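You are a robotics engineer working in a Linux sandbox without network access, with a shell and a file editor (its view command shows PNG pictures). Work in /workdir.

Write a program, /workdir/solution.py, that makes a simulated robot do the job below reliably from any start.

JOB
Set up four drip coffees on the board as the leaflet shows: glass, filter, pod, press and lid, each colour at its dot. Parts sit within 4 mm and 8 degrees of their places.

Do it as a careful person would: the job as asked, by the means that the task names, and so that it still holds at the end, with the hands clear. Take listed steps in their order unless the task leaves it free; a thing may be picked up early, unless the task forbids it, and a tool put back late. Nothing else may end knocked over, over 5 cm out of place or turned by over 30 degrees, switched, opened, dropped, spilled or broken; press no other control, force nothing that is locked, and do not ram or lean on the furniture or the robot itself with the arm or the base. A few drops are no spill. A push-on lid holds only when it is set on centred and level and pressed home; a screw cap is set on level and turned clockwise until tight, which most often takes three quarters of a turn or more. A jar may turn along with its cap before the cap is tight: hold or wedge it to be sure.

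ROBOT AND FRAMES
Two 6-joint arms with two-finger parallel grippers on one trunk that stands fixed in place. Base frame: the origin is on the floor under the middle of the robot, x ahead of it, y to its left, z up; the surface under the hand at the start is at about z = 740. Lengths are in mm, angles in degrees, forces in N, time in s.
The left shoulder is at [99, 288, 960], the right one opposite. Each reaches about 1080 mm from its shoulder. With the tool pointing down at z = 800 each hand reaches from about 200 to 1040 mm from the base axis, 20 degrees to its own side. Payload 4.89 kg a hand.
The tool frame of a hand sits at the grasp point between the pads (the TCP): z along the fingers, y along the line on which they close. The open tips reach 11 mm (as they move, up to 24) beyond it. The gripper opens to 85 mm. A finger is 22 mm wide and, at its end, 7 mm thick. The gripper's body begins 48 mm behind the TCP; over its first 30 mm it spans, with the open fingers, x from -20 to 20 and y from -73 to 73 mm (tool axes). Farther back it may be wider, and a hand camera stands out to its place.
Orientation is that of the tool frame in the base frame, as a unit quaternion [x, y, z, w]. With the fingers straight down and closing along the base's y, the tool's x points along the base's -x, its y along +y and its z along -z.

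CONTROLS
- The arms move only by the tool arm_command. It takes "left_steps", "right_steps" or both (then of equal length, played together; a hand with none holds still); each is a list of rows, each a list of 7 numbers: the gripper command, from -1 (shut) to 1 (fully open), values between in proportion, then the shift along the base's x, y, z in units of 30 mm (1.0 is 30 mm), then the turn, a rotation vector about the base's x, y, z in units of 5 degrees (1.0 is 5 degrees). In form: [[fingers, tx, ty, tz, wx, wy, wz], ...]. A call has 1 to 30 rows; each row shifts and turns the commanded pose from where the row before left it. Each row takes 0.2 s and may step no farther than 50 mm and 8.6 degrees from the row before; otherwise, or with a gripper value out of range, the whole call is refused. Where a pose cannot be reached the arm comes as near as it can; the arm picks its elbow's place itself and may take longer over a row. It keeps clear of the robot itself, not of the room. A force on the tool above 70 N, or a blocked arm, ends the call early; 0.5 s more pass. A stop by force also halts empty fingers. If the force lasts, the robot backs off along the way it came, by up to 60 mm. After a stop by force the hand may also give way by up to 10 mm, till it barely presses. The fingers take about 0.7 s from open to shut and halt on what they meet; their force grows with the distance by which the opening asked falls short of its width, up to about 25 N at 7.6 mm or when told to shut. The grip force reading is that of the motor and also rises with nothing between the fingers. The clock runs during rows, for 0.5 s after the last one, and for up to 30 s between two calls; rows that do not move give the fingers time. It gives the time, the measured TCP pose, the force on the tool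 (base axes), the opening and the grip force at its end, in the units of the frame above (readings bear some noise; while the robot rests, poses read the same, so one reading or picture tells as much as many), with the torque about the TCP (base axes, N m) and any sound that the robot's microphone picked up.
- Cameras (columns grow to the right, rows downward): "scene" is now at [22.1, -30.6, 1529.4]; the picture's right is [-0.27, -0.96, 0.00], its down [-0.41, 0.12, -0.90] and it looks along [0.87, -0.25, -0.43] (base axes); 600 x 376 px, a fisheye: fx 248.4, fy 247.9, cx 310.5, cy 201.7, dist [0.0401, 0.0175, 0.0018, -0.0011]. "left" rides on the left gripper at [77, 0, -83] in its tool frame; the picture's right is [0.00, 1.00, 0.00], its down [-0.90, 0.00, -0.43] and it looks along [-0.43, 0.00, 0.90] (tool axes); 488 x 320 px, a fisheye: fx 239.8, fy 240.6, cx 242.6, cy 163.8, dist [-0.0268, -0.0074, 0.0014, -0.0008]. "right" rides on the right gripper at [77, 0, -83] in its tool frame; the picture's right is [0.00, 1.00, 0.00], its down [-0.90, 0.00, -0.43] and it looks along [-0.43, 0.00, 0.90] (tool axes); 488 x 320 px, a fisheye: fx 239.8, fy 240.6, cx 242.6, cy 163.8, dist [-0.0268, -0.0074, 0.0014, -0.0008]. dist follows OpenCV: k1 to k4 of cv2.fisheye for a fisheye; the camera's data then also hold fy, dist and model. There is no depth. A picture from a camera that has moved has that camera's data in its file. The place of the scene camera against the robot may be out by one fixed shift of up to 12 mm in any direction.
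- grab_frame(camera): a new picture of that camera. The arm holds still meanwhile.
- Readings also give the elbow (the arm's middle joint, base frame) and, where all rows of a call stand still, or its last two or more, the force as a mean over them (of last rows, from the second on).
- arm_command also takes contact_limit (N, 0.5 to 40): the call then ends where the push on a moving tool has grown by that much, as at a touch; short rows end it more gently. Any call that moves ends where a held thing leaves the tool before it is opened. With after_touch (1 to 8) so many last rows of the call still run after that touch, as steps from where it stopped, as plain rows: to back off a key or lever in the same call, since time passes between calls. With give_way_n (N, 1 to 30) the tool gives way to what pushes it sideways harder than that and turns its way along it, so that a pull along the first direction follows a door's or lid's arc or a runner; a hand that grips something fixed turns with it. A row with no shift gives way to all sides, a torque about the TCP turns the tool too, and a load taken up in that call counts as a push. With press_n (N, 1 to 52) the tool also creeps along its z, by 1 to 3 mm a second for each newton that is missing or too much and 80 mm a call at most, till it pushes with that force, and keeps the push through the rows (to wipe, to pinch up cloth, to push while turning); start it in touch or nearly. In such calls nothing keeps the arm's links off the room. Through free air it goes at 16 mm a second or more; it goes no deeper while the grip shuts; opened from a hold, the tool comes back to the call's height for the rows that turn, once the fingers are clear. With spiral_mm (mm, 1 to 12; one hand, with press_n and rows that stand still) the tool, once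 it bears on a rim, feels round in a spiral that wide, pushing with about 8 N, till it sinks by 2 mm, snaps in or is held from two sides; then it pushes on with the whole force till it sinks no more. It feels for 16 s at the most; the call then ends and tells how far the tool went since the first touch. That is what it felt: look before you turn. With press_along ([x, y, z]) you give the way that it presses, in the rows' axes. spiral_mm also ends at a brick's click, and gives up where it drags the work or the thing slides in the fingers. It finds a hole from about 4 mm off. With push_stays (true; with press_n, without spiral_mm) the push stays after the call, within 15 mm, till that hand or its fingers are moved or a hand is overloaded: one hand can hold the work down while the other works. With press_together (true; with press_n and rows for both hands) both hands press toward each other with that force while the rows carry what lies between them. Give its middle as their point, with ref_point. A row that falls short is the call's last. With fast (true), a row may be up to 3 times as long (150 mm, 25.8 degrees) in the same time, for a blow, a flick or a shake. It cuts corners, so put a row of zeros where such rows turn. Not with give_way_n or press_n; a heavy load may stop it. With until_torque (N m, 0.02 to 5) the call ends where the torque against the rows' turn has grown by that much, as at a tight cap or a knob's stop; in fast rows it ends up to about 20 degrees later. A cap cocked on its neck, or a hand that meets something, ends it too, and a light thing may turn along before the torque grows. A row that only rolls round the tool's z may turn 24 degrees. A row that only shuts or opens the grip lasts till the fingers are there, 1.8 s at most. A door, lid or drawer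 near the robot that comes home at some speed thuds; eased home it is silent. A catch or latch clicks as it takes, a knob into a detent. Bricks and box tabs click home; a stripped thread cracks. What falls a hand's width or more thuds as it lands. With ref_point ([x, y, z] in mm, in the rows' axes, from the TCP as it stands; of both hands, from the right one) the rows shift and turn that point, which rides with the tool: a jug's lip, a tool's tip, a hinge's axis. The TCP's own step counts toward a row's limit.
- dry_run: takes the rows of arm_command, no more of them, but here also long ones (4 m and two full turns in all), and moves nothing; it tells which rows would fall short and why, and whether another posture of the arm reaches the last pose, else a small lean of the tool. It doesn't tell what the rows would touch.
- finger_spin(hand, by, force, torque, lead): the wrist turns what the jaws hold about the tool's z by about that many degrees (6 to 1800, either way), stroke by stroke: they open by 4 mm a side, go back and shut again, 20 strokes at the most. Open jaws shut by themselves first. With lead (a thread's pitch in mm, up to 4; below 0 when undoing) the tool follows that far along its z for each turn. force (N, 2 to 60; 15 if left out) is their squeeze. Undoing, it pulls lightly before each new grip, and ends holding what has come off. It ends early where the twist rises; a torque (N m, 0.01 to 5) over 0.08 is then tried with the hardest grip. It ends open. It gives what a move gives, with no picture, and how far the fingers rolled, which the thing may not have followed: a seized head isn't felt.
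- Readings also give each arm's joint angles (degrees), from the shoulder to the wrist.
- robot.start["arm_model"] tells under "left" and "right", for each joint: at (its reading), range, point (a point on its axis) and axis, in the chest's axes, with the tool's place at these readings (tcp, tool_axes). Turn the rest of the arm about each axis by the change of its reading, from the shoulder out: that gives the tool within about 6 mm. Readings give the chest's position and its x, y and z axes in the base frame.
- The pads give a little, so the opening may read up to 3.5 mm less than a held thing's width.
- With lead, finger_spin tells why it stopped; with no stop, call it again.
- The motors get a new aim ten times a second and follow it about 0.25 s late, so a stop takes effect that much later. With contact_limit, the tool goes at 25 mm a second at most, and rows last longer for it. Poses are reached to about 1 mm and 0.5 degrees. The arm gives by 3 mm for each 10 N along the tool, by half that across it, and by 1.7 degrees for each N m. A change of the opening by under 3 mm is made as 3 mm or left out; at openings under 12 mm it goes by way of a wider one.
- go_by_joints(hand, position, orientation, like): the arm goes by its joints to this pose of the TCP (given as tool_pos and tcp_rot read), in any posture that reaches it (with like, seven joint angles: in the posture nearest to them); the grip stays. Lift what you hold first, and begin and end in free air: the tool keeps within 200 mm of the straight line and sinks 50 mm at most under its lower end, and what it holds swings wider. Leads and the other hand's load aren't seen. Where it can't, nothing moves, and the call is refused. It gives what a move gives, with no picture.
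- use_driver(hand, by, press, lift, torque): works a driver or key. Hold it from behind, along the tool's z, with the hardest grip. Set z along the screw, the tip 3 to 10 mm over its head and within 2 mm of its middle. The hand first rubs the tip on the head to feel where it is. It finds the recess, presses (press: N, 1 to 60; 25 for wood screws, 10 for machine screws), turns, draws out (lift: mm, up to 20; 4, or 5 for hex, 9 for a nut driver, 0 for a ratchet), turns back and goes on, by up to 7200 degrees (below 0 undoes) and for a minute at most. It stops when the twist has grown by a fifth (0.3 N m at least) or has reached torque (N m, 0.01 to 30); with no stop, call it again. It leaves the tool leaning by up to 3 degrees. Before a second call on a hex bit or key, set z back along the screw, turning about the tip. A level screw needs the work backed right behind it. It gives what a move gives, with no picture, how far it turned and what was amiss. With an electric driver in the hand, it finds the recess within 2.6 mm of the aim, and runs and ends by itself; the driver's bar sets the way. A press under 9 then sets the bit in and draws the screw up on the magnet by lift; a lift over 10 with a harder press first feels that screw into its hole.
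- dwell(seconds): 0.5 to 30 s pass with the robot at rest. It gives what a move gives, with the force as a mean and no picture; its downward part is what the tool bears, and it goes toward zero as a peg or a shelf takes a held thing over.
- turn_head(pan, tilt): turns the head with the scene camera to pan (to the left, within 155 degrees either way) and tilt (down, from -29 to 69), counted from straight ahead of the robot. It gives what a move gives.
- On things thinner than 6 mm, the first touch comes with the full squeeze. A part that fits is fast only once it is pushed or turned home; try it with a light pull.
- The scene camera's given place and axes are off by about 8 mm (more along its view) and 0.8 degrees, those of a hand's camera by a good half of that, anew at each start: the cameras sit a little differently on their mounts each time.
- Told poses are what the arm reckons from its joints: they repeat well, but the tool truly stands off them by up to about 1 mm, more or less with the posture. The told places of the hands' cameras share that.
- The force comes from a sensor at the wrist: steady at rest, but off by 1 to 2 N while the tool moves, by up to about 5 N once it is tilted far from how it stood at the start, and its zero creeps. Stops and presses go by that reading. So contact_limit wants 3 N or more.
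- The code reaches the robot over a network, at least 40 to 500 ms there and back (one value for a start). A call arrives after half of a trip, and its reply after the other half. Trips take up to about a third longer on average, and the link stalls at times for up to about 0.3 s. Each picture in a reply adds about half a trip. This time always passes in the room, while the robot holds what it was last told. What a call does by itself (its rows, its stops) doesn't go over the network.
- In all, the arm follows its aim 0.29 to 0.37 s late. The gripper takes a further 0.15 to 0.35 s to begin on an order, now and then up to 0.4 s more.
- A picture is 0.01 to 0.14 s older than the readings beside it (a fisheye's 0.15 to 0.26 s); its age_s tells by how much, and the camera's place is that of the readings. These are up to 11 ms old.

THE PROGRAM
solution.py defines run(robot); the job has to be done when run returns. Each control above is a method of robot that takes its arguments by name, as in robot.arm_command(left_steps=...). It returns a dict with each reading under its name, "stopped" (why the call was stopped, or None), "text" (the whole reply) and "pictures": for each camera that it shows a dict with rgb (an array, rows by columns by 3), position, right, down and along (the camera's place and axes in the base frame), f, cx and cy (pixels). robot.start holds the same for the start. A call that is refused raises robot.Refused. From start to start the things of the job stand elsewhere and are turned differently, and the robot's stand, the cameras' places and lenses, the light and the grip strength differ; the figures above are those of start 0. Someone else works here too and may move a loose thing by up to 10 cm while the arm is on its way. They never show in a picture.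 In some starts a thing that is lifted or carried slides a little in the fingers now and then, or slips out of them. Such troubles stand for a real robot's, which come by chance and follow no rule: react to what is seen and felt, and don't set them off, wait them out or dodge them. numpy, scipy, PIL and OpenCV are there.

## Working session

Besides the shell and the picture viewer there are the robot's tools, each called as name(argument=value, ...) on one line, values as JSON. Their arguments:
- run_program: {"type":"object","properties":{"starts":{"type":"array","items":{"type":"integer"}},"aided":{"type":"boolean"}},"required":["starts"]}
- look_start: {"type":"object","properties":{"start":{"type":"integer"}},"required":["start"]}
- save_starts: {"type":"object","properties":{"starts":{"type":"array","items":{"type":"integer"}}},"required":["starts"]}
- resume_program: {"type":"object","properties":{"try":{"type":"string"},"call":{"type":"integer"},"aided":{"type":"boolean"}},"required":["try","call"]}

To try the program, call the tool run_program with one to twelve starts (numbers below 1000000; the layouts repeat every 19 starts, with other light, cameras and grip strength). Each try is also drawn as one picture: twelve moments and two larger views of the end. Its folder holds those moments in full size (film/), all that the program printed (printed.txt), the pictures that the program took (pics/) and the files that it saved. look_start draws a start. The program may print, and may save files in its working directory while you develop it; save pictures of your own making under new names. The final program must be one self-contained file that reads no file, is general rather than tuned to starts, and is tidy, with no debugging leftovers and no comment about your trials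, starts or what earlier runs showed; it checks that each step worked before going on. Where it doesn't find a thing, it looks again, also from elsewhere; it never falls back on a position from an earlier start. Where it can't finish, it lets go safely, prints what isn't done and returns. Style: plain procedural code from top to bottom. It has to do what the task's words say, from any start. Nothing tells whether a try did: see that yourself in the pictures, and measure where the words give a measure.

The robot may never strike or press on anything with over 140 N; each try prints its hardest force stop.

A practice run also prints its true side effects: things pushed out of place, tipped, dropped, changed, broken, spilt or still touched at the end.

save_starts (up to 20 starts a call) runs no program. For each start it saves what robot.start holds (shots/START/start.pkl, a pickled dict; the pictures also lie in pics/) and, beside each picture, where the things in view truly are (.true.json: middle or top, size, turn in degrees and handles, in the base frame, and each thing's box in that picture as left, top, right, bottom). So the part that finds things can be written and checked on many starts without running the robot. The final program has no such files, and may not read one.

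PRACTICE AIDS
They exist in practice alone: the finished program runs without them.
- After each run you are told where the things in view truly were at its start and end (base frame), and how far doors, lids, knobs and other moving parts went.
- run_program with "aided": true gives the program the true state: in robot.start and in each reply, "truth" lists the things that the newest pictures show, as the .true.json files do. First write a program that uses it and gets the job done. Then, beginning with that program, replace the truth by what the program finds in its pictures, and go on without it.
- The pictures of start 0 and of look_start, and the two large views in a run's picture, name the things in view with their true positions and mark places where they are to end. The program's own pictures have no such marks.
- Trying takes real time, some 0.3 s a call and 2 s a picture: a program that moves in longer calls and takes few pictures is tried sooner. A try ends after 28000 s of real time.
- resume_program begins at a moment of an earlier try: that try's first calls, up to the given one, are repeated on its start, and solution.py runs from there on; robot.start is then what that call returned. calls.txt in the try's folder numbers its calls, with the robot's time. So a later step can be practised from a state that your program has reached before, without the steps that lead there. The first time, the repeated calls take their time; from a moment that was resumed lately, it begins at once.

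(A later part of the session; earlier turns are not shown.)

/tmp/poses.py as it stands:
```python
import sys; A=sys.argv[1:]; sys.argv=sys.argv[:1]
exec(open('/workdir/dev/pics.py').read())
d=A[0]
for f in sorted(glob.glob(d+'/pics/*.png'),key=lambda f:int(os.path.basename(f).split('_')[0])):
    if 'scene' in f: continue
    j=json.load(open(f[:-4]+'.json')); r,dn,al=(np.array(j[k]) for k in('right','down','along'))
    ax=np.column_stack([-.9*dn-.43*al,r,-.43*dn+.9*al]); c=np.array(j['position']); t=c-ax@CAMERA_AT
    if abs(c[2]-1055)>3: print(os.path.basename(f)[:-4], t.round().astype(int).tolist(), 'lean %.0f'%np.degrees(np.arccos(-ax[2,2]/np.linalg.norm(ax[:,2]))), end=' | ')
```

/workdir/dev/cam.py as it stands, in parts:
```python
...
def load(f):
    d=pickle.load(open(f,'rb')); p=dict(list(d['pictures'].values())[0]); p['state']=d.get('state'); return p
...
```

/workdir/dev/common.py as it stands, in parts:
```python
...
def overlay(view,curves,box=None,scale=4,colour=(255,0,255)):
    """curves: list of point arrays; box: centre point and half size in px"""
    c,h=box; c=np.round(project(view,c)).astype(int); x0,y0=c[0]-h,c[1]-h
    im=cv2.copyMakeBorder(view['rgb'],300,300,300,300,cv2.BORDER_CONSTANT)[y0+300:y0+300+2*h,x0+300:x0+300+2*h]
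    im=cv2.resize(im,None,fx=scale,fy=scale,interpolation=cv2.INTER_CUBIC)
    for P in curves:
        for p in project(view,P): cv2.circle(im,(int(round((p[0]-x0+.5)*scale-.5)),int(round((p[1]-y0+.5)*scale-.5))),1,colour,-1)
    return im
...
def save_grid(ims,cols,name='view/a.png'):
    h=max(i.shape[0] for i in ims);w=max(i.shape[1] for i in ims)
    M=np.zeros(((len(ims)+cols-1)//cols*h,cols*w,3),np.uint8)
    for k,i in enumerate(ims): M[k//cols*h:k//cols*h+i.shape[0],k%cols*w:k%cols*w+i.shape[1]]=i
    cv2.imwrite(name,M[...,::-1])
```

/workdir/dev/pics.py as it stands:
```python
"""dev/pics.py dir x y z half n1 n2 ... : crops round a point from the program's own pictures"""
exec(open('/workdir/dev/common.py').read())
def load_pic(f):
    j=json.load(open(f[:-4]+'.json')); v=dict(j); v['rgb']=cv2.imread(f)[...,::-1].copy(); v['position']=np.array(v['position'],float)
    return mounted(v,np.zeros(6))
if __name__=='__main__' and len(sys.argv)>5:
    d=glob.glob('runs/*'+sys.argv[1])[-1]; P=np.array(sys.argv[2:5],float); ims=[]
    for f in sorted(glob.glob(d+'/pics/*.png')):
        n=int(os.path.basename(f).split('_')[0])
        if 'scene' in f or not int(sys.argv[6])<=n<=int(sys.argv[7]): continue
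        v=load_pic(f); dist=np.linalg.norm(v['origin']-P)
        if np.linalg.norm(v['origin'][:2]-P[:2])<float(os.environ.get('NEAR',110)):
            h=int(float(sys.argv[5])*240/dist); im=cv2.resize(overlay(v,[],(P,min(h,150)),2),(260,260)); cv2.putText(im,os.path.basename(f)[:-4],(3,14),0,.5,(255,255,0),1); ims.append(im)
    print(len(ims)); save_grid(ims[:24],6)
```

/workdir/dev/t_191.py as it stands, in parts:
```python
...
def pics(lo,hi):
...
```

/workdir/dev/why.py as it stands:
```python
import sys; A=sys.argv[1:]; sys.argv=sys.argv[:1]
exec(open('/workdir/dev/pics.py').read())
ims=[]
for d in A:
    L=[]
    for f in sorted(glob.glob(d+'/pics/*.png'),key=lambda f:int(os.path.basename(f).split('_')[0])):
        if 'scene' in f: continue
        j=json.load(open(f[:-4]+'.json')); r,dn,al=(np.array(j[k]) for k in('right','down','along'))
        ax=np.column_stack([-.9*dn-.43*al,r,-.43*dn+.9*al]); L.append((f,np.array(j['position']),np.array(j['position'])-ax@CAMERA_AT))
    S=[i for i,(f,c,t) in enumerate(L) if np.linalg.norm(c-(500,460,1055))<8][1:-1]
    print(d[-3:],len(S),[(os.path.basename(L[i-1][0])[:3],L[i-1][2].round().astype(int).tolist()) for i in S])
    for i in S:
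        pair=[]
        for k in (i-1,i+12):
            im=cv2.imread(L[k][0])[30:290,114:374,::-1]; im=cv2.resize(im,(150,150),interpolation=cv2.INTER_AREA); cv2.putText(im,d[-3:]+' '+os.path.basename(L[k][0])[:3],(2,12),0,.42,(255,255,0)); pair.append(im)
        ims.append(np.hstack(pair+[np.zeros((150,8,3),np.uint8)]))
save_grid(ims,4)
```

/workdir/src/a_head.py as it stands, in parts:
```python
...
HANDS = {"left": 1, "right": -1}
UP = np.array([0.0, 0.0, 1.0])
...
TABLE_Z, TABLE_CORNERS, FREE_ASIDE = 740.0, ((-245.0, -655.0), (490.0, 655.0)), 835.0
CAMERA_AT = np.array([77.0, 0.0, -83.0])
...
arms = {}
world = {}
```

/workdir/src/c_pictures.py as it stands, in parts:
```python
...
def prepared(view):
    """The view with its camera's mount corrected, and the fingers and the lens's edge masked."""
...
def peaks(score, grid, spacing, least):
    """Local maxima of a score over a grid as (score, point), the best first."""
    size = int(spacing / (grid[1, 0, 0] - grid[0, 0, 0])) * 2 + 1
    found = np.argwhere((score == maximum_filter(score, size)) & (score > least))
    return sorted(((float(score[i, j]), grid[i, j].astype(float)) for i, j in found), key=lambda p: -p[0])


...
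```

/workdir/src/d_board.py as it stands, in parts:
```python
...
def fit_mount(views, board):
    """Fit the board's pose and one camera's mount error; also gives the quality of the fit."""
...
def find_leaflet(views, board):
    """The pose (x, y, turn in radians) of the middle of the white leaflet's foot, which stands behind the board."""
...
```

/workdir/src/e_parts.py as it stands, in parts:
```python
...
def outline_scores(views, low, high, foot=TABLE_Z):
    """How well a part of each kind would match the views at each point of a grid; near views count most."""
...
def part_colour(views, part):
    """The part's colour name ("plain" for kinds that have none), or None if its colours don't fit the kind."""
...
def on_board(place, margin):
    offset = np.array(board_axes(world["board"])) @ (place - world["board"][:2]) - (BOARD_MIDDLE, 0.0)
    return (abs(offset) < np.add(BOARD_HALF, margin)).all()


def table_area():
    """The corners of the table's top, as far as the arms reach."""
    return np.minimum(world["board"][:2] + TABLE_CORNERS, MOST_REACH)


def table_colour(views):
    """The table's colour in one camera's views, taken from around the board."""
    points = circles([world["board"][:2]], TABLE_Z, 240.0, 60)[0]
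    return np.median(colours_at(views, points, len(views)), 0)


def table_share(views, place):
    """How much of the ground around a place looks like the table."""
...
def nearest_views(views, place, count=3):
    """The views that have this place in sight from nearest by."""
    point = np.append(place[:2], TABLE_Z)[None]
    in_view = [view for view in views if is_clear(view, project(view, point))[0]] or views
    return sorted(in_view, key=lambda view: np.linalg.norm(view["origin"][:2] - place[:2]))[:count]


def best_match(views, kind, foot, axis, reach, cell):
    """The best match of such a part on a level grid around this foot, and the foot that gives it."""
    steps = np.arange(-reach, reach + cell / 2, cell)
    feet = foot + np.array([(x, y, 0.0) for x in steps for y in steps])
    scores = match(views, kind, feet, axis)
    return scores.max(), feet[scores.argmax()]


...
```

run_program(starts=[193,194,195,196,197,198,199,200,201,202,203,204])

```text
start 193: the program ran to its end; ended at 776 s after 449 calls; force stops 0; side effects: none; picture: runs/025_start193/film.png
truly, at the start (base frame, mm): coffee glass middle [796.0, 233.0, 783.0], turned 178.0 degrees; drip filter middle [686.0, -436.0, 771.0], turned -28.0 degrees; coffee pod middle [515.0, 296.0, 749.0], turned -18.0 degrees; filter press middle [562.0, -44.0, 756.0], turned 127.0 degrees; filter lid middle [533.0, -509.0, 754.0], turned 98.0 degrees; coffee glass middle [954.0, -372.0, 783.0], turned 17.0 degrees; drip filter middle [675.0, 191.0, 771.0], turned 170.0 degrees; coffee pod middle [586.0, 179.0, 749.0], turned -95.0 degrees; filter press middle [536.0, -133.0, 756.0], turned 6.0 degrees; filter lid middle [575.0, -394.0, 754.0], turned -75.0 degrees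; coffee glass middle [912.0, 234.0, 783.0], turned -143.0 degrees; drip filter middle [699.0, -593.0, 771.0], turned -173.0 degrees; coffee pod middle [507.0, 145.0, 749.0], turned 169.0 degrees; filter press middle [533.0, -211.0, 756.0], turned 98.0 degrees; filter lid middle [833.0, -119.0, 754.0], turned -75.0 degrees; coffee glass middle [875.0, -532.0, 783.0], turned -40.0 degrees
truly, at the end (base frame, mm): coffee glass middle [703.0, 47.0, 801.0], turned 148.0 degrees; drip filter middle [704.0, 47.0, 867.0], turned 10.0 degrees; filter lid middle [704.0, 47.0, 906.0], turned 151.0 degrees; coffee glass middle [703.0, -149.0, 801.0], turned 35.0 degrees; drip filter middle [703.0, -51.0, 867.0], turned 148.0 degrees; filter lid middle [704.0, -51.0, 906.0], turned -37.0 degrees; coffee glass middle [702.0, -52.0, 801.0], turned -174.0 degrees; drip filter middle [704.0, -150.0, 867.0], turned -113.0 degrees; filter lid middle [704.0, -150.0, 906.0], turned -105.0 degrees; coffee glass middle [703.0, -247.0, 801.0], turned 12.0 degrees; drip filter middle [703.0, -247.0, 867.0], turned 126.0 degrees; filter lid middle [703.0, -247.0, 906.0], turned 61.0 degrees

start 194: the program ran to its end; ended at 772 s after 423 calls; force stops 0; side effects: none; picture: runs/025_start194/film.png
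truly, at the start (base frame, mm): coffee glass middle [895.0, 237.0, 783.0], turned -54.0 degrees; drip filter middle [586.0, -298.0, 771.0], turned 4.0 degrees; coffee pod middle [494.0, 463.0, 749.0], turned -129.0 degrees; filter press middle [480.0, 55.0, 756.0], turned -76.0 degrees; filter lid middle [545.0, -508.0, 754.0], turned 42.0 degrees; coffee glass middle [836.0, -194.0, 783.0], turned -99.0 degrees; drip filter middle [675.0, 286.0, 771.0], turned -163.0 degrees; coffee pod middle [537.0, 326.0, 749.0], turned -1.0 degrees; filter press middle [534.0, -27.0, 756.0], turned -70.0 degrees; filter lid middle [481.0, -312.0, 754.0], turned 76.0 degrees; coffee glass middle [829.0, 435.0, 783.0], turned 79.0 degrees; drip filter middle [654.0, -436.0, 771.0], turned -19.0 degrees; coffee pod middle [491.0, 251.0, 749.0], turned -101.0 degrees; filter press middle [513.0, -120.0, 756.0], turned -87.0 degrees; filter lid middle [829.0, 127.0, 754.0], turned 91.0 degrees; coffee glass middle [816.0, -367.0, 783.0], turned 13.0 degrees
truly, at the end (base frame, mm): coffee glass middle [653.0, 49.0, 801.0], turned -70.0 degrees; drip filter middle [653.0, 146.0, 867.0], turned 41.0 degrees; filter lid middle [654.0, 147.0, 906.0], turned 102.0 degrees; coffee glass middle [653.0, -49.0, 801.0], turned -69.0 degrees; drip filter middle [653.0, 49.0, 867.0], turned 168.0 degrees; filter lid middle [653.0, 49.0, 906.0], turned 105.0 degrees; coffee glass middle [653.0, 147.0, 801.0], turned 35.0 degrees; drip filter middle [654.0, -49.0, 867.0], turned 26.0 degrees; filter lid middle [654.0, -48.0, 906.0], turned 76.0 degrees; coffee glass middle [653.0, -147.0, 801.0], turned 35.0 degrees; drip filter middle [654.0, -147.0, 867.0], turned -36.0 degrees; filter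 lid middle [654.0, -147.0, 906.0], turned 50.0 degrees

start 195: the program ran to its end; ended at 743 s after 440 calls; force stops 0; side effects: none; picture: runs/025_start195/film.png
truly, at the start (base frame, mm): coffee glass middle [798.0, 138.0, 783.0], turned 82.0 degrees; drip filter middle [633.0, -422.0, 771.0], turned -107.0 degrees; coffee pod middle [610.0, 396.0, 749.0], turned -57.0 degrees; filter press middle [488.0, -36.0, 756.0], turned -104.0 degrees; filter lid middle [479.0, -497.0, 754.0], turned -85.0 degrees; coffee glass middle [831.0, -364.0, 783.0], turned -11.0 degrees; drip filter middle [664.0, 194.0, 771.0], turned -69.0 degrees; coffee pod middle [550.0, 280.0, 749.0], turned -22.0 degrees; filter press middle [472.0, -122.0, 756.0], turned -94.0 degrees; filter lid middle [503.0, -387.0, 754.0], turned -39.0 degrees; coffee glass middle [927.0, 285.0, 783.0], turned -149.0 degrees; drip filter middle [727.0, -615.0, 771.0], turned 165.0 degrees; coffee pod middle [485.0, 139.0, 749.0], turned -72.0 degrees; filter press middle [519.0, -200.0, 756.0], turned 113.0 degrees; filter lid middle [801.0, 8.0, 754.0], turned -87.0 degrees; coffee glass middle [970.0, -466.0, 783.0], turned -58.0 degrees
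truly, at the end (base frame, mm): coffee glass middle [652.0, 46.0, 801.0], turned 52.0 degrees; drip filter middle [653.0, 47.0, 867.0], turned -62.0 degrees; filter lid middle [653.0, 47.0, 906.0], turned -25.0 degrees; coffee glass middle [653.0, -247.0, 801.0], turned 37.0 degrees; drip filter middle [652.0, -51.0, 867.0], turned -91.0 degrees; filter lid middle [653.0, -52.0, 906.0], turned -1.0 degrees; coffee glass middle [652.0, -51.0, 801.0], turned -180.0 degrees; drip filter middle [653.0, -148.0, 867.0], turned -135.0 degrees; filter lid middle [652.0, -148.0, 906.0], turned -79.0 degrees; coffee glass middle [654.0, -149.0, 801.0], turned -36.0 degrees; drip filter middle [652.0, -247.0, 867.0], turned -39.0 degrees; filter lid middle [653.0, -247.0, 906.0], turned -72.0 degrees

start 196: the program ran to its end; ended at 723 s after 458 calls; force stops 0; side effects: none; picture: runs/025_start196/film.png
truly, at the start (base frame, mm): coffee glass middle [766.0, 181.0, 783.0], turned 178.0 degrees; drip filter middle [710.0, -413.0, 771.0], turned 172.0 degrees; coffee pod middle [511.0, 380.0, 749.0], turned -89.0 degrees; filter press middle [500.0, 11.0, 756.0], turned -5.0 degrees; filter lid middle [601.0, -369.0, 754.0], turned -20.0 degrees; coffee glass middle [799.0, -296.0, 783.0], turned -30.0 degrees; drip filter middle [621.0, 224.0, 771.0], turned -92.0 degrees; coffee pod middle [496.0, 263.0, 749.0], turned -118.0 degrees; filter press middle [490.0, -81.0, 756.0], turned 17.0 degrees; filter lid middle [504.0, -390.0, 754.0], turned -91.0 degrees; coffee glass middle [841.0, 265.0, 783.0], turned -77.0 degrees; drip filter middle [663.0, -553.0, 771.0], turned -81.0 degrees; coffee pod middle [535.0, 168.0, 749.0], turned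 -86.0 degrees; filter press middle [510.0, -158.0, 756.0], turned -86.0 degrees; filter lid middle [790.0, 47.0, 754.0], turned 113.0 degrees; coffee glass middle [927.0, -401.0, 783.0], turned -145.0 degrees
truly, at the end (base frame, mm): coffee glass middle [652.0, 97.0, 801.0], turned 148.0 degrees; drip filter middle [653.0, 97.0, 867.0], turned -150.0 degrees; filter lid middle [654.0, 97.0, 906.0], turned 18.0 degrees; coffee glass middle [653.0, -196.0, 801.0], turned 15.0 degrees; drip filter middle [653.0, -2.0, 867.0], turned -122.0 degrees; filter lid middle [654.0, -2.0, 906.0], turned -54.0 degrees; coffee glass middle [652.0, -1.0, 801.0], turned -115.0 degrees; drip filter middle [653.0, -97.0, 867.0], turned -28.0 degrees; filter lid middle [653.0, -97.0, 906.0], turned 127.0 degrees; coffee glass middle [653.0, -98.0, 801.0], turned -122.0 degrees; drip filter middle [653.0, -197.0, 867.0], turned -169.0 degrees; filter lid middle [652.0, -197.0, 906.0], turned -32.0 degrees

start 197: the program ran to its end; ended at 764 s after 457 calls; force stops 0; side effects: none; picture: runs/025_start197/film.png
truly, at the start (base frame, mm): coffee glass middle [783.0, 125.0, 783.0], turned 146.0 degrees; drip filter middle [693.0, -325.0, 771.0], turned -93.0 degrees; coffee pod middle [506.0, 391.0, 749.0], turned 160.0 degrees; filter press middle [510.0, 3.0, 756.0], turned -101.0 degrees; filter lid middle [482.0, -426.0, 754.0], turned -159.0 degrees; coffee glass middle [793.0, -289.0, 783.0], turned 151.0 degrees; drip filter middle [730.0, 232.0, 771.0], turned -97.0 degrees; coffee pod middle [486.0, 299.0, 749.0], turned -68.0 degrees; filter press middle [528.0, -84.0, 756.0], turned 44.0 degrees; filter lid middle [494.0, -325.0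, 754.0], turned -94.0 degrees; coffee glass middle [728.0, 442.0, 783.0], turned -152.0 degrees; drip filter middle [673.0, -475.0, 771.0], turned -108.0 degrees; coffee pod middle [505.0, 164.0, 749.0], turned 28.0 degrees; filter press middle [496.0, -168.0, 756.0], turned -94.0 degrees; filter lid middle [808.0, -31.0, 754.0], turned 118.0 degrees; coffee glass middle [780.0, -543.0, 783.0], turned -154.0 degrees
truly, at the end (base frame, mm): coffee glass middle [652.0, 0.0, 801.0], turned 123.0 degrees; drip filter middle [653.0, 97.0, 867.0], turned -63.0 degrees; filter lid middle [654.0, 97.0, 906.0], turned -111.0 degrees; coffee glass middle [653.0, -100.0, 801.0], turned -171.0 degrees; drip filter middle [653.0, 0.0, 867.0], turned -120.0 degrees; filter lid middle [653.0, -1.0, 906.0], turned -64.0 degrees; coffee glass middle [652.0, 97.0, 801.0], turned 179.0 degrees; drip filter middle [652.0, -99.0, 867.0], turned -63.0 degrees; filter lid middle [653.0, -99.0, 906.0], turned 117.0 degrees; coffee glass middle [652.0, -197.0, 801.0], turned -121.0 degrees; drip filter middle [653.0, -196.0, 867.0], turned -140.0 degrees; filter lid middle [652.0, -197.0, 906.0], turned 82.0 degrees

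start 198: the program ran to its end; ended at 790 s after 452 calls; force stops 0; side effects: none; picture: runs/025_start198/film.png
truly, at the start (base frame, mm): coffee glass middle [811.0, 174.0, 783.0], turned 116.0 degrees; drip filter middle [661.0, -272.0, 771.0], turned -7.0 degrees; coffee pod middle [505.0, 441.0, 749.0], turned -73.0 degrees; filter press middle [503.0, 76.0, 756.0], turned -74.0 degrees; filter lid middle [507.0, -408.0, 754.0], turned -96.0 degrees; coffee glass middle [786.0, -288.0, 783.0], turned 114.0 degrees; drip filter middle [627.0, 272.0, 771.0], turned -81.0 degrees; coffee pod middle [525.0, 321.0, 749.0], turned 129.0 degrees; filter press middle [495.0, -19.0, 756.0], turned 65.0 degrees; filter lid middle [512.0, -304.0, 754.0], turned -72.0 degrees; coffee glass middle [799.0, 342.0, 783.0], turned -11.0 degrees; drip filter middle [648.0, -402.0, 771.0], turned 19.0 degrees; coffee pod middle [526.0, 243.0, 749.0], turned -92.0 degrees; filter press middle [532.0, -117.0, 756.0], turned -96.0 degrees; filter lid middle [795.0, -25.0, 754.0], turned 153.0 degrees; coffee glass middle [800.0, -419.0, 783.0], turned 175.0 degrees
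truly, at the end (base frame, mm): coffee glass middle [652.0, 49.0, 801.0], turned 87.0 degrees; drip filter middle [654.0, 146.0, 867.0], turned 53.0 degrees; filter lid middle [654.0, 147.0, 906.0], turned -44.0 degrees; coffee glass middle [653.0, -50.0, 801.0], turned 152.0 degrees; drip filter middle [653.0, 48.0, 867.0], turned -104.0 degrees; filter lid middle [653.0, 49.0, 906.0], turned -42.0 degrees; coffee glass middle [652.0, 147.0, 801.0], turned -34.0 degrees; drip filter middle [654.0, -49.0, 867.0], turned 63.0 degrees; filter lid middle [654.0, -49.0, 906.0], turned 138.0 degrees; coffee glass middle [653.0, -147.0, 801.0], turned -163.0 degrees; drip filter middle [652.0, -146.0, 867.0], turned -54.0 degrees; filter lid middle [653.0, -146.0, 906.0], turned -37.0 degrees

start 199: the program ran to its end; ended at 763 s after 455 calls; force stops 0; side effects: none; picture: runs/025_start199/film.png
truly, at the start (base frame, mm): coffee glass middle [903.0, 148.0, 783.0], turned 36.0 degrees; drip filter middle [744.0, -356.0, 771.0], turned 91.0 degrees; coffee pod middle [638.0, 426.0, 749.0], turned 22.0 degrees; filter press middle [613.0, 14.0, 756.0], turned 134.0 degrees; filter lid middle [727.0, -456.0, 754.0], turned -124.0 degrees; coffee glass middle [913.0, -300.0, 783.0], turned -33.0 degrees; drip filter middle [765.0, 285.0, 771.0], turned -53.0 degrees; coffee pod middle [639.0, 301.0, 749.0], turned 1.0 degrees; filter press middle [639.0, -153.0, 756.0], turned -92.0 degrees; filter lid middle [627.0, -362.0, 754.0], turned -89.0 degrees; coffee glass middle [912.0, 362.0, 783.0], turned -48.0 degrees; drip filter middle [601.0, -562.0, 771.0], turned -71.0 degrees; coffee pod middle [607.0, 232.0, 749.0], turned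 -170.0 degrees; filter press middle [560.0, -150.0, 756.0], turned 17.0 degrees; filter lid middle [889.0, 22.0, 754.0], turned 144.0 degrees; coffee glass middle [845.0, -397.0, 783.0], turned -16.0 degrees
truly, at the end (base frame, mm): coffee glass middle [752.0, -2.0, 801.0], turned 21.0 degrees; drip filter middle [753.0, 98.0, 867.0], turned 130.0 degrees; filter lid middle [753.0, 98.0, 906.0], turned -79.0 degrees; coffee glass middle [753.0, -98.0, 801.0], turned -9.0 degrees; drip filter middle [753.0, -2.0, 867.0], turned -83.0 degrees; filter lid middle [753.0, -2.0, 906.0], turned -59.0 degrees; coffee glass middle [752.0, 97.0, 801.0], turned -86.0 degrees; drip filter middle [754.0, -99.0, 867.0], turned -16.0 degrees; filter lid middle [754.0, -100.0, 906.0], turned -178.0 degrees; coffee glass middle [753.0, -198.0, 801.0], turned 21.0 degrees; drip filter middle [753.0, -198.0, 867.0], turned 57.0 degrees; filter lid middle [754.0, -198.0, 906.0], turned 99.0 degrees

start 200: the program ran to its end; ended at 921 s after 458 calls; force stops 0; side effects: none; picture: runs/025_start200/film.png
truly, at the start (base frame, mm): coffee glass middle [883.0, 281.0, 783.0], turned 170.0 degrees; drip filter middle [726.0, -243.0, 771.0], turned -180.0 degrees; coffee pod middle [644.0, 460.0, 749.0], turned 53.0 degrees; filter press middle [617.0, 107.0, 756.0], turned -166.0 degrees; filter lid middle [615.0, -358.0, 754.0], turned -83.0 degrees; coffee glass middle [863.0, -178.0, 783.0], turned 55.0 degrees; drip filter middle [783.0, 368.0, 771.0], turned 173.0 degrees; coffee pod middle [557.0, 398.0, 749.0], turned -166.0 degrees; filter press middle [587.0, 31.0, 756.0], turned -102.0 degrees; filter lid middle [614.0, -263.0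, 754.0], turned -103.0 degrees; coffee glass middle [969.0, 448.0, 783.0], turned 165.0 degrees; drip filter middle [773.0, -357.0, 771.0], turned -59.0 degrees; coffee pod middle [618.0, 318.0, 749.0], turned 173.0 degrees; filter press middle [623.0, -61.0, 756.0], turned 18.0 degrees; filter lid middle [892.0, 123.0, 754.0], turned -92.0 degrees; coffee glass middle [900.0, -289.0, 783.0], turned 142.0 degrees
truly, at the end (base frame, mm): coffee glass middle [753.0, 98.0, 801.0], turned 133.0 degrees; drip filter middle [754.0, 198.0, 867.0], turned -142.0 degrees; filter lid middle [754.0, 198.0, 906.0], turned -38.0 degrees; coffee glass middle [753.0, 1.0, 801.0], turned 85.0 degrees; drip filter middle [754.0, 98.0, 867.0], turned 136.0 degrees; filter lid middle [754.0, 98.0, 906.0], turned -72.0 degrees; coffee glass middle [754.0, 197.0, 801.0], turned 151.0 degrees; drip filter middle [754.0, 1.0, 867.0], turned -21.0 degrees; filter lid middle [753.0, 1.0, 906.0], turned -54.0 degrees; coffee glass middle [753.0, -97.0, 801.0], turned 158.0 degrees; drip filter middle [754.0, -98.0, 867.0], turned 158.0 degrees; filter lid middle [754.0, -98.0, 906.0], turned 91.0 degrees

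start 201: the program ran to its end; ended at 727 s after 468 calls; force stops 0; side effects: none; picture: runs/025_start201/film.png
truly, at the start (base frame, mm): coffee glass middle [769.0, 114.0, 783.0], turned 22.0 degrees; drip filter middle [571.0, -391.0, 771.0], turned -83.0 degrees; coffee pod middle [617.0, 431.0, 749.0], turned -55.0 degrees; filter press middle [475.0, -29.0, 756.0], turned 84.0 degrees; filter lid middle [537.0, -512.0, 754.0], turned -4.0 degrees; coffee glass middle [841.0, -287.0, 783.0], turned 86.0 degrees; drip filter middle [606.0, 175.0, 771.0], turned -91.0 degrees; coffee pod middle [572.0, 318.0, 749.0], turned -30.0 degrees; filter press middle [467.0, -140.0, 756.0], turned -93.0 degrees; filter lid middle [476.0, -380.0, 754.0], turned 174.0 degrees; coffee glass middle [745.0, 406.0, 783.0], turned 44.0 degrees; drip filter middle [690.0, -393.0, 771.0], turned -87.0 degrees; coffee pod middle [488.0, 242.0, 749.0], turned 167.0 degrees; filter press middle [486.0, -216.0, 756.0], turned -142.0 degrees; filter lid middle [785.0, -20.0, 754.0], turned 86.0 degrees; coffee glass middle [861.0, -465.0, 783.0], turned 124.0 degrees
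truly, at the end (base frame, mm): coffee glass middle [652.0, -51.0, 801.0], turned -1.0 degrees; drip filter middle [653.0, 46.0, 867.0], turned -39.0 degrees; filter lid middle [653.0, 46.0, 906.0], turned 56.0 degrees; coffee glass middle [652.0, -148.0, 801.0], turned 124.0 degrees; drip filter middle [652.0, -52.0, 867.0], turned -106.0 degrees; filter lid middle [652.0, -52.0, 906.0], turned -148.0 degrees; coffee glass middle [653.0, 45.0, 801.0], turned 14.0 degrees; drip filter middle [653.0, -149.0, 867.0], turned -47.0 degrees; filter lid middle [653.0, -149.0, 906.0], turned 56.0 degrees; coffee glass middle [653.0, -248.0, 801.0], turned 138.0 degrees; drip filter middle [653.0, -249.0, 867.0], turned -53.0 degrees; filter lid middle [654.0, -250.0, 906.0], turned -141.0 degrees

start 202: the program ran to its end; ended at 680 s after 420 calls; force stops 0; side effects: none; picture: runs/025_start202/film.png
truly, at the start (base frame, mm): coffee glass middle [833.0, 244.0, 783.0], turned 162.0 degrees; drip filter middle [687.0, -274.0, 771.0], turned -81.0 degrees; coffee pod middle [516.0, 409.0, 749.0], turned -1.0 degrees; filter press middle [505.0, 49.0, 756.0], turned -67.0 degrees; filter lid middle [546.0, -529.0, 754.0], turned 6.0 degrees; coffee glass middle [811.0, -262.0, 783.0], turned -66.0 degrees; drip filter middle [702.0, 307.0, 771.0], turned -89.0 degrees; coffee pod middle [584.0, 317.0, 749.0], turned 147.0 degrees; filter press middle [520.0, -40.0, 756.0], turned -27.0 degrees; filter lid middle [566.0, -277.0, 754.0], turned 41.0 degrees; coffee glass middle [875.0, 336.0, 783.0], turned -173.0 degrees; drip filter middle [624.0, -383.0, 771.0], turned -96.0 degrees; coffee pod middle [500.0, 273.0, 749.0], turned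 -97.0 degrees; filter press middle [469.0, -127.0, 756.0], turned -83.0 degrees; filter lid middle [784.0, 43.0, 754.0], turned -32.0 degrees; coffee glass middle [746.0, -486.0, 783.0], turned 143.0 degrees
truly, at the end (base frame, mm): coffee glass middle [652.0, 48.0, 801.0], turned 117.0 degrees; drip filter middle [653.0, 147.0, 867.0], turned -43.0 degrees; filter lid middle [654.0, 147.0, 906.0], turned 73.0 degrees; coffee glass middle [652.0, -48.0, 801.0], turned -29.0 degrees; drip filter middle [651.0, 49.0, 867.0], turned -119.0 degrees; filter lid middle [651.0, 48.0, 906.0], turned 71.0 degrees; coffee glass middle [652.0, 147.0, 801.0], turned 149.0 degrees; drip filter middle [653.0, -49.0, 867.0], turned -58.0 degrees; filter lid middle [652.0, -49.0, 906.0], turned -24.0 degrees; coffee glass middle [653.0, -147.0, 801.0], turned 172.0 degrees; drip filter middle [653.0, -146.0, 867.0], turned -4.0 degrees; filter lid middle [654.0, -146.0, 906.0], turned -37.0 degrees

start 203: the program ran to its end; ended at 692 s after 422 calls; force stops 0; side effects: none; picture: runs/025_start203/film.png
truly, at the start (base frame, mm): coffee glass middle [776.0, 351.0, 783.0], turned -12.0 degrees; drip filter middle [614.0, -252.0, 771.0], turned -62.0 degrees; coffee pod middle [475.0, 439.0, 749.0], turned -105.0 degrees; filter press middle [507.0, 88.0, 756.0], turned -84.0 degrees; filter lid middle [515.0, -367.0, 754.0], turned -169.0 degrees; coffee glass middle [831.0, -232.0, 783.0], turned -155.0 degrees; drip filter middle [653.0, 353.0, 771.0], turned -100.0 degrees; coffee pod middle [555.0, 369.0, 749.0], turned -96.0 degrees; filter press middle [516.0, 16.0, 756.0], turned -86.0 degrees; filter lid middle [492.0, -274.0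, 754.0], turned -64.0 degrees; coffee glass middle [866.0, 415.0, 783.0], turned 115.0 degrees; drip filter middle [691.0, -394.0, 771.0], turned -140.0 degrees; coffee pod middle [486.0, 270.0, 749.0], turned -128.0 degrees; filter press middle [479.0, -86.0, 756.0], turned -88.0 degrees; filter lid middle [791.0, 109.0, 754.0], turned -2.0 degrees; coffee glass middle [828.0, -331.0, 783.0], turned -25.0 degrees
truly, at the end (base frame, mm): coffee glass middle [652.0, 196.0, 801.0], turned -57.0 degrees; drip filter middle [653.0, 197.0, 867.0], turned -25.0 degrees; filter lid middle [654.0, 198.0, 906.0], turned -125.0 degrees; coffee glass middle [653.0, 2.0, 801.0], turned -155.0 degrees; drip filter middle [654.0, 98.0, 867.0], turned -138.0 degrees; filter lid middle [654.0, 99.0, 906.0], turned -34.0 degrees; coffee glass middle [653.0, 98.0, 801.0], turned 92.0 degrees; drip filter middle [654.0, 1.0, 867.0], turned -103.0 degrees; filter lid middle [653.0, 0.0, 906.0], turned -7.0 degrees; coffee glass middle [652.0, -97.0, 801.0], turned 5.0 degrees; drip filter middle [653.0, -96.0, 867.0], turned 144.0 degrees; filter lid middle [653.0, -97.0, 906.0], turned -172.0 degrees

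start 204: the program ran to its end; ended at 1038 s after 495 calls; force stops 0; side effects: none; picture: runs/025_start204/film.png
truly, at the start (base frame, mm): coffee glass middle [778.0, 106.0, 783.0], turned -20.0 degrees; drip filter middle [609.0, -411.0, 771.0], turned -97.0 degrees; coffee pod middle [542.0, 324.0, 749.0], turned -80.0 degrees; filter press middle [503.0, -55.0, 756.0], turned 21.0 degrees; filter lid middle [547.0, -507.0, 754.0], turned -172.0 degrees; coffee glass middle [760.0, -392.0, 783.0], turned -101.0 degrees; drip filter middle [661.0, 180.0, 771.0], turned -107.0 degrees; coffee pod middle [565.0, 214.0, 749.0], turned 78.0 degrees; filter press middle [495.0, -128.0, 756.0], turned -90.0 degrees; filter lid middle [492.0, -409.0, 754.0], turned -76.0 degrees; coffee glass middle [910.0, 251.0, 783.0], turned -154.0 degrees; drip filter middle [699.0, -606.0, 771.0], turned -132.0 degrees; coffee pod middle [519.0, 112.0, 749.0], turned -98.0 degrees; filter press middle [520.0, -203.0, 756.0], turned 119.0 degrees; filter lid middle [770.0, -76.0, 754.0], turned -127.0 degrees; coffee glass middle [853.0, -555.0, 783.0], turned -35.0 degrees
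truly, at the end (base frame, mm): coffee glass middle [652.0, -50.0, 801.0], turned -42.0 degrees; drip filter middle [653.0, 47.0, 867.0], turned -52.0 degrees; filter lid middle [654.0, 47.0, 906.0], turned -119.0 degrees; coffee glass middle [654.0, -247.0, 801.0], turned -87.0 degrees; drip filter middle [652.0, -50.0, 867.0], turned -123.0 degrees; filter lid middle [653.0, -51.0, 906.0], turned -38.0 degrees; coffee glass middle [653.0, 47.0, 801.0], turned -176.0 degrees; drip filter middle [654.0, -148.0, 867.0], turned -73.0 degrees; filter lid middle [654.0, -148.0, 906.0], turned -60.0 degrees; coffee glass middle [653.0, -148.0, 801.0], turned 24.0 degrees; drip filter middle [653.0, -247.0, 867.0], turned 140.0 degrees; filter lid middle [653.0, -246.0, 906.0], turned -78.0 degrees
```

```bash
cd /workdir && cp solution.py dev/final_candidate.py && cat dev/proof.py && python3 dev/proof.py runs/025_* && cp view/a.png view/proof25.png && python3 dev/why.py runs/025_* && cp view/a.png view/why25.png
```

```text
import sys; A=sys.argv[1:]; sys.argv=sys.argv[:1]
exec(open('/workdir/dev/pics.py').read())
BO={0:(753,50),1:(803,0),2:(703,50),3:(703,-100),4:(653,0),5:(653,-100),6:(653,-50),7:(653,-50),8:(653,0),9:(753,-50),10:(753,50),11:(653,-100),12:(653,0),13:(653,50),14:(653,-100),15:(653,-50),16:(703,50),17:(753,-100),18:(653,0)}
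rows=[];ends=[]
for d in A:
    b=np.array([*BO[int(d[-3:])%19],0.]); L=[]
    for f in sorted(glob.glob(d+'/pics/*.png'),key=lambda f:int(os.path.basename(f).split('_')[0])):
        if 'scene' in f: continue
        j=json.load(open(f[:-4]+'.json')); r,dn,al=(np.array(j[k]) for k in('right','down','along'))
        ax=np.column_stack([-.9*dn-.43*al,r,-.43*dn+.9*al]); L.append((f,np.array(j['position'])-ax@CAMERA_AT,ax))
    row=[]
    for ring in ring_centres(b)[::-1]:
        near=[f for f,t,ax in L if t[2]<1060 and np.linalg.norm((t+ax[:,2]*(t[2]-900)/-ax[2,2])[:2]-ring)<35]
        for f in (near[-5],near[-3]):
            v=load_pic(f); P=np.append(ring,875.); im=cv2.resize(overlay(v,[],(P,int(40*240/np.linalg.norm(v['origin']-P))),1),(80,80))
            row.append(np.uint8(255*(im/255.)**.7))
    v=[load_pic(f) for f,_,_ in L[-2:]]; v=min(v,key=lambda v:abs(v['origin'][1]-b[1]))
    g=np.stack(np.meshgrid(np.arange(b[0]+150,b[0]-75,-2.8)[:80],np.arange(b[1]+330,b[1]-330,-2.8),indexing='ij'),-1).astype(np.float32)
    im=sample(v['rgb'],plane_pixels(v,g,758.)).copy(); cv2.putText(im,d[-3:],(2,12),0,.45,(255,255,0))
    rows.append(np.hstack(row+[im[:,:236]]))
M=np.vstack(rows); cv2.imwrite('view/a.png',cv2.resize(M,None,fx=1.4,fy=1.4,interpolation=cv2.INTER_CUBIC)[...,::-1])
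193 1 [('046', [956, -369, 890])]
194 0 []
195 0 []
196 1 [('092', [799, -295, 886])]
197 1 [('049', [782, -543, 812])]
198 1 [('317', [501, 75, 859])]
199 1 [('068', [913, -298, 888])]
200 1 [('342', [622, -154, 783])]
201 1 [('328', [476, -27, 783])]
202 0 []
203 0 []
204 1 [('138', [655, -246, 900])]
```

View /workdir/view/proof25.png

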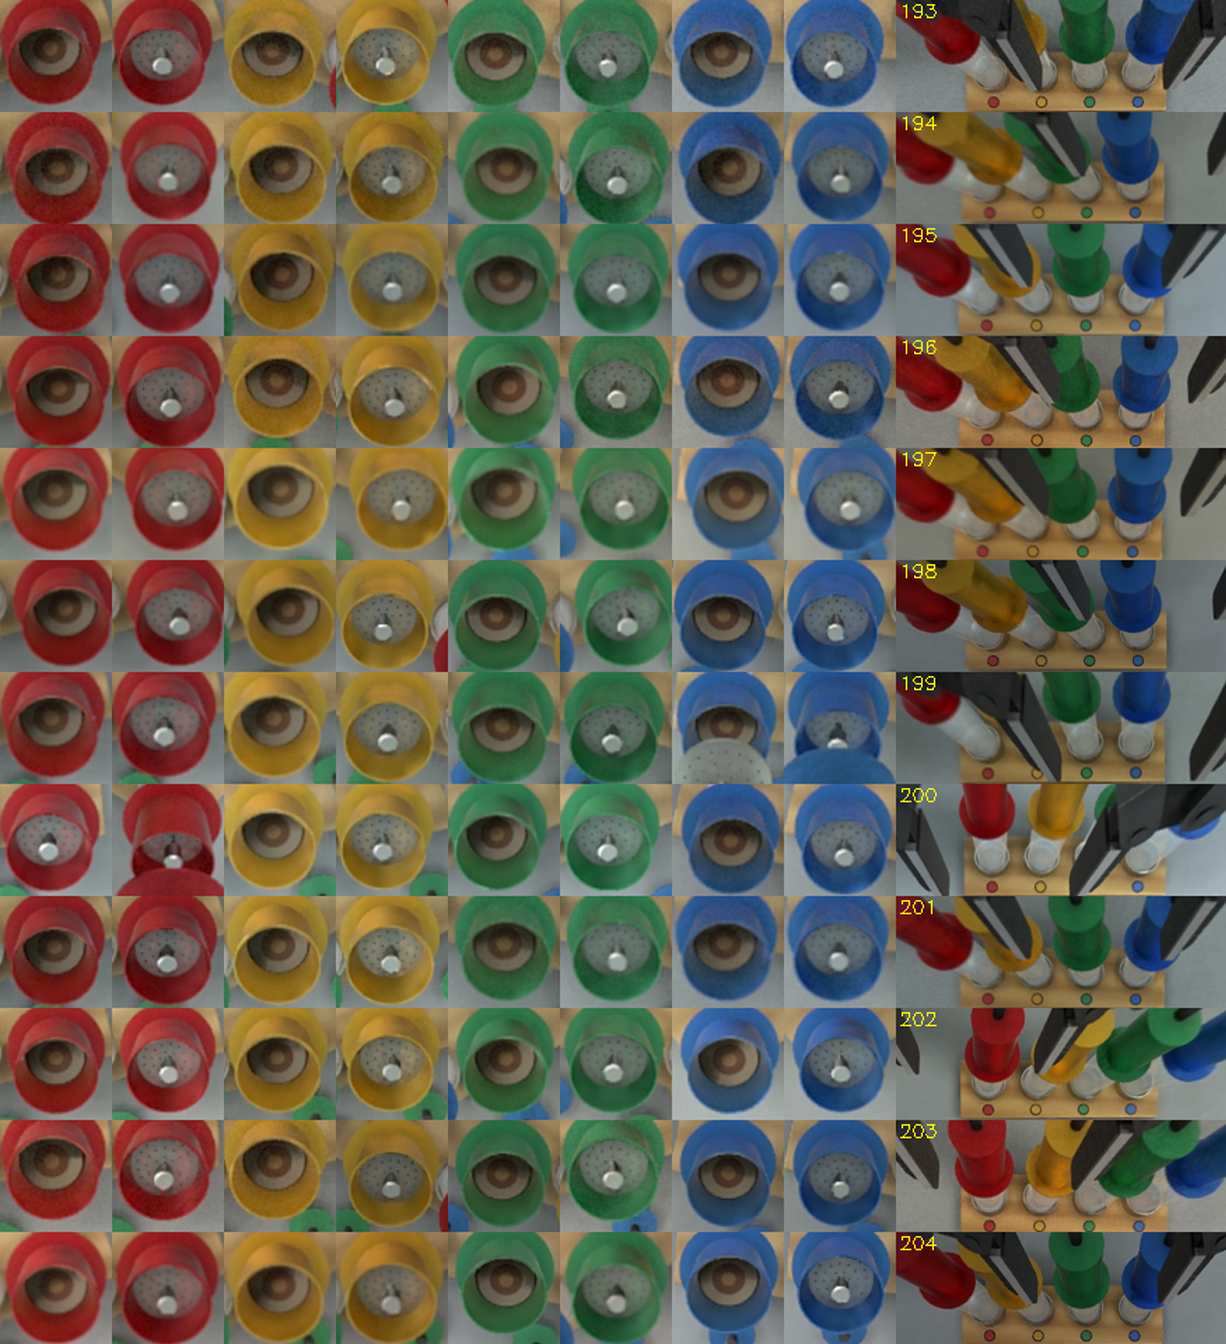

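View /workdir/view/why25.png

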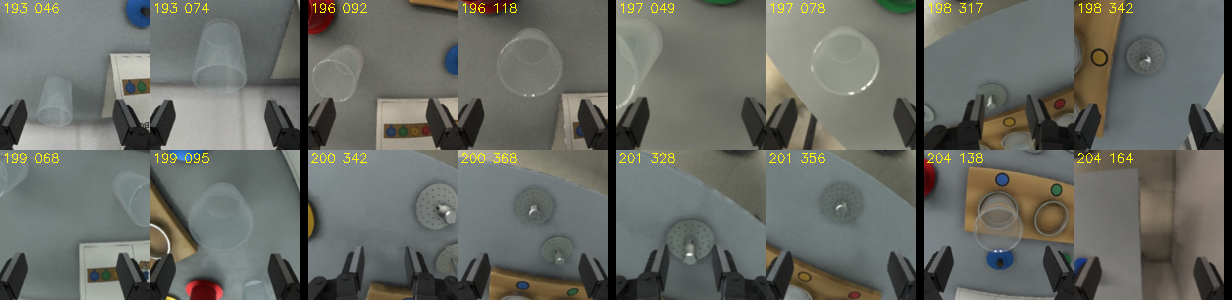

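```bash
cd /workdir && python3 /tmp/poses.py runs/025_start204 | tr '|' '\n' | sed -n 7,32p | tr '\n' '|' | sed 's/ lean / l/g; s/_right/r/g; s/_left/l/g'; echo; sed -n 326,336p runs/025_start201/calls.txt | tr '\n' '|'; cat > /tmp/v.py <<'F'
import sys
exec(open('/workdir/dev/pics.py').read())
def pick(d,P,near,lo,hi,half):
    out=[]
    for f in sorted(glob.glob('runs/025_start%s/pics/*.png'%d)):
        n=int(os.path.basename(f).split('_')[0])
        if 'scene' in f or not lo<=n<=hi: continue
        v=load_pic(f); P=np.array(P,float)
        if np.linalg.norm(v['origin'][:2]-P[:2])<near:
            im=cv2.resize(overlay(v,[],(P,min(150,int(half*240/np.linalg.norm(v['origin']-P)))),2),(170,170),interpolation=cv2.INTER_AREA); cv2.putText(im,'%s %d'%(d,n),(3,12),0,.42,(255,255,0),1); out.append(im)
    return (out+[np.zeros((170,170,3),np.uint8)]*6)[:6]
save_grid(pick('200',(753,197,875),125,215,345,45)+pick('201',(475,-29,756),200,320,362,55)+pick('204',(853,-555,783),260,20,175,90),6)
F
python3 /tmp/v.py
```

```text
 073l [909, 250, 889] l12 | 077l [907, 250, 814] l12 | 082l [636, 54, 921] l12 | 092l [651, 47, 902] l12 | 094l [779, 107, 887] l0 | 098l [777, 106, 811] l0 | 102l [652, -50, 934] l0 | 112l [651, -50, 899] l0 | 116r [763, -391, 887] l0 | 119r [762, -392, 811] l0 | 122r [765, -390, 811] l0 | 124r [762, -391, 812] l0 | 129r [654, -245, 919] l0 | 138r [655, -246, 900] l1 | 186r [878, -569, 856] l0 | 190r [873, -534, 856] l0 | 194r [854, -556, 886] l0 | 197r [854, -556, 811] l0 | 202r [653, -148, 934] l0 | 210r [652, -148, 898] l0 | 214l [688, 377, 867] l12 | 217l [688, 377, 792] l12 | 222l [644, -239, 940] l12 | 230l [651, -245, 958] l12 | 234r [699, -604, 864] l0 | 237r [699, -605, 789] l0 |
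326 514.1 s arm_command|327 514.1 s grab_frame|328 515.6 s arm_command|329 517.6 s arm_command|330 519.2 s arm_command|331 519.3 s grab_frame|332 520.3 s arm_command|333 521.3 s arm_command|334 522.2 s arm_command|335 528.1 s arm_command|336 529.4 s arm_command|
```

View /workdir/view/a.png

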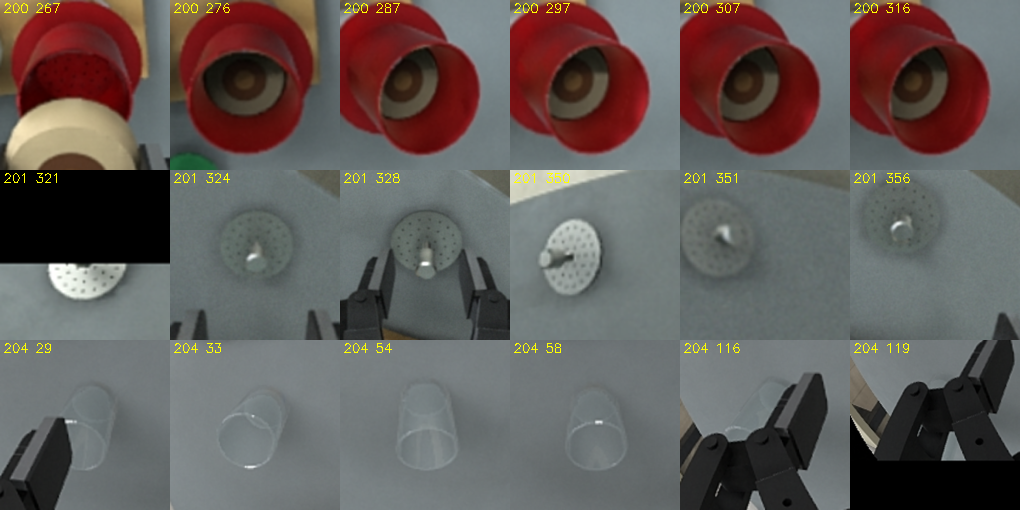

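```bash
cd /workdir && cat > dev/replay.py <<'F'
import sys; A=sys.argv[1:]; sys.argv=sys.argv[:1]
exec(open('/workdir/dev/pics.py').read())
BO={0:(753,50),1:(803,0),2:(703,50),3:(703,-100),4:(653,0),5:(653,-100),6:(653,-50),7:(653,-50),8:(653,0),9:(753,-50),10:(753,50),11:(653,-100),12:(653,0),13:(653,50),14:(653,-100),15:(653,-50),16:(703,50),17:(753,-100),18:(653,0)}
def raw(d):
    out=[]
    for f in sorted(glob.glob(d+'/pics/*.png'),key=lambda f:int(os.path.basename(f).split('_')[0]))[:130]:
        n=int(os.path.basename(f).split('_')[0])
        if 'scene' in f or n==0: continue
        j=json.load(open(f[:-4]+'.json')); r,dn,al=(np.array(j[k]) for k in('right','down','along'))
        ax=Rotation.from_matrix(np.column_stack([-.9*dn-.43*al,r,-.43*dn+.9*al])).as_matrix(); c=np.array(j['position'])
        out.append(dict(j,rgb=cv2.imread(f)[...,::-1].copy(),position=c,hand='left' if 'left' in f else 'right',tool=c-ax@CAMERA_AT,axes=ax,opening=85.0,id=n))
    return out
def first(d):
    """replays the calibration of a final-build run; gives close views, survey views, the later ones"""
    R=raw(d); k=[i for i,v in enumerate(R) if np.linalg.norm(v['position']-(500,460,1055))<8][0]
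    for h in HANDS: arms[h]={'mount':np.zeros(6)}
    board=np.array([*BO[int(d[-3:])%19],0.]); world.clear(); world.update(middle=board[1],loose=[],stacks=[[],[],[],[]],supposed={},bumps=[],board=board)
    V=[prepared(v) for v in R[:k]]
    for h in HANDS: arms[h]['mount']=fit_mount([v for v in V if v['hand']==h],board)[1]
    V=[prepared(v) for v in R[:k+24]]
    for h in HANDS: arms[h]['table']=table_colour([v for v in V[:k] if v['hand']==h])
    world['leaflet']=find_leaflet(V[k:k+12],board)
    return V[k-4:k],V[k:k+12],V[k+12:]
def glasses(views,n=8):
    low,high=table_area(); grid,sc=outline_scores(views,low,high); out=[]
    for votes,place in peaks(sc['glass'],grid,20.,0.12)[:40]:
        if (place>=low).all() and (place<=high).all() and not on_board(place,15.) and part_colour(views,dict(kind='glass',foot=np.append(place,TABLE_Z),axis=UP)):
            out.append((place.round().astype(int).tolist(),round(votes,2),round(float(table_share(views,place)),2),round(float(best_match(nearest_views(views,place),'glass',np.append(place,TABLE_Z),UP,3.,1.)[0]),2)))
    return out[:n]
F
cat > /tmp/v.py <<'F'
exec(open('/workdir/dev/replay.py').read())
for d in ('runs/025_start204','runs/024_start162'):
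    C,S,M=first(d); print(d,'place votes share match'); print(glasses(S+C)); print(glasses(S+M))
F
python3 /tmp/v.py
```

```text
runs/025_start204 place votes share match
[([908, 251], 0.54, 0.99, 0.74), ([778, 105], 0.48, 0.99, 0.7), ([760, -393], 0.34, 1.0, 0.71), ([550, -437], 0.33, 0.33, 0.11), ([1078, 27], 0.31, 0.03, 0.19), ([550, -95], 0.3, 0.49, 0.05), ([744, -263], 0.3, 0.5, 0.14), ([586, 153], 0.29, 0.48, 0.15)]
[([908, 251], 0.49, 0.98, 0.77), ([778, 105], 0.48, 0.99, 0.69), ([760, -393], 0.39, 1.0, 0.74), ([548, -439], 0.33, 0.41, 0.19), ([548, -371], 0.32, 0.58, 0.2), ([550, -149], 0.32, 0.58, 0.03), ([548, -103], 0.3, 0.63, 0.12), ([584, 153], 0.29, 0.52, 0.02)]
runs/024_start162 place votes share match
[([968, 447], 0.63, 0.96, 0.75), ([882, 279], 0.51, 1.0, 0.76), ([862, -179], 0.36, 0.99, 0.61), ([824, 601], 0.31, 0.58, 0.21), ([676, -351], 0.29, 0.78, 0.08), ([810, -201], 0.28, 0.86, 0.1), ([646, 53], 0.28, 0.55, 0.13), ([842, 73], 0.27, 0.58, 0.07)]
[([968, 447], 0.6, 0.99, 0.78), ([882, 281], 0.52, 1.0, 0.77), ([862, -179], 0.36, 1.0, 0.63), ([900, -289], 0.33, 0.98, 0.61), ([814, -207], 0.27, 0.9, 0.15), ([844, 17], 0.27, 0.65, 0.15), ([644, 49], 0.26, 0.7, 0.17), ([844, 87], 0.25, 0.53, 0.15)]
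```

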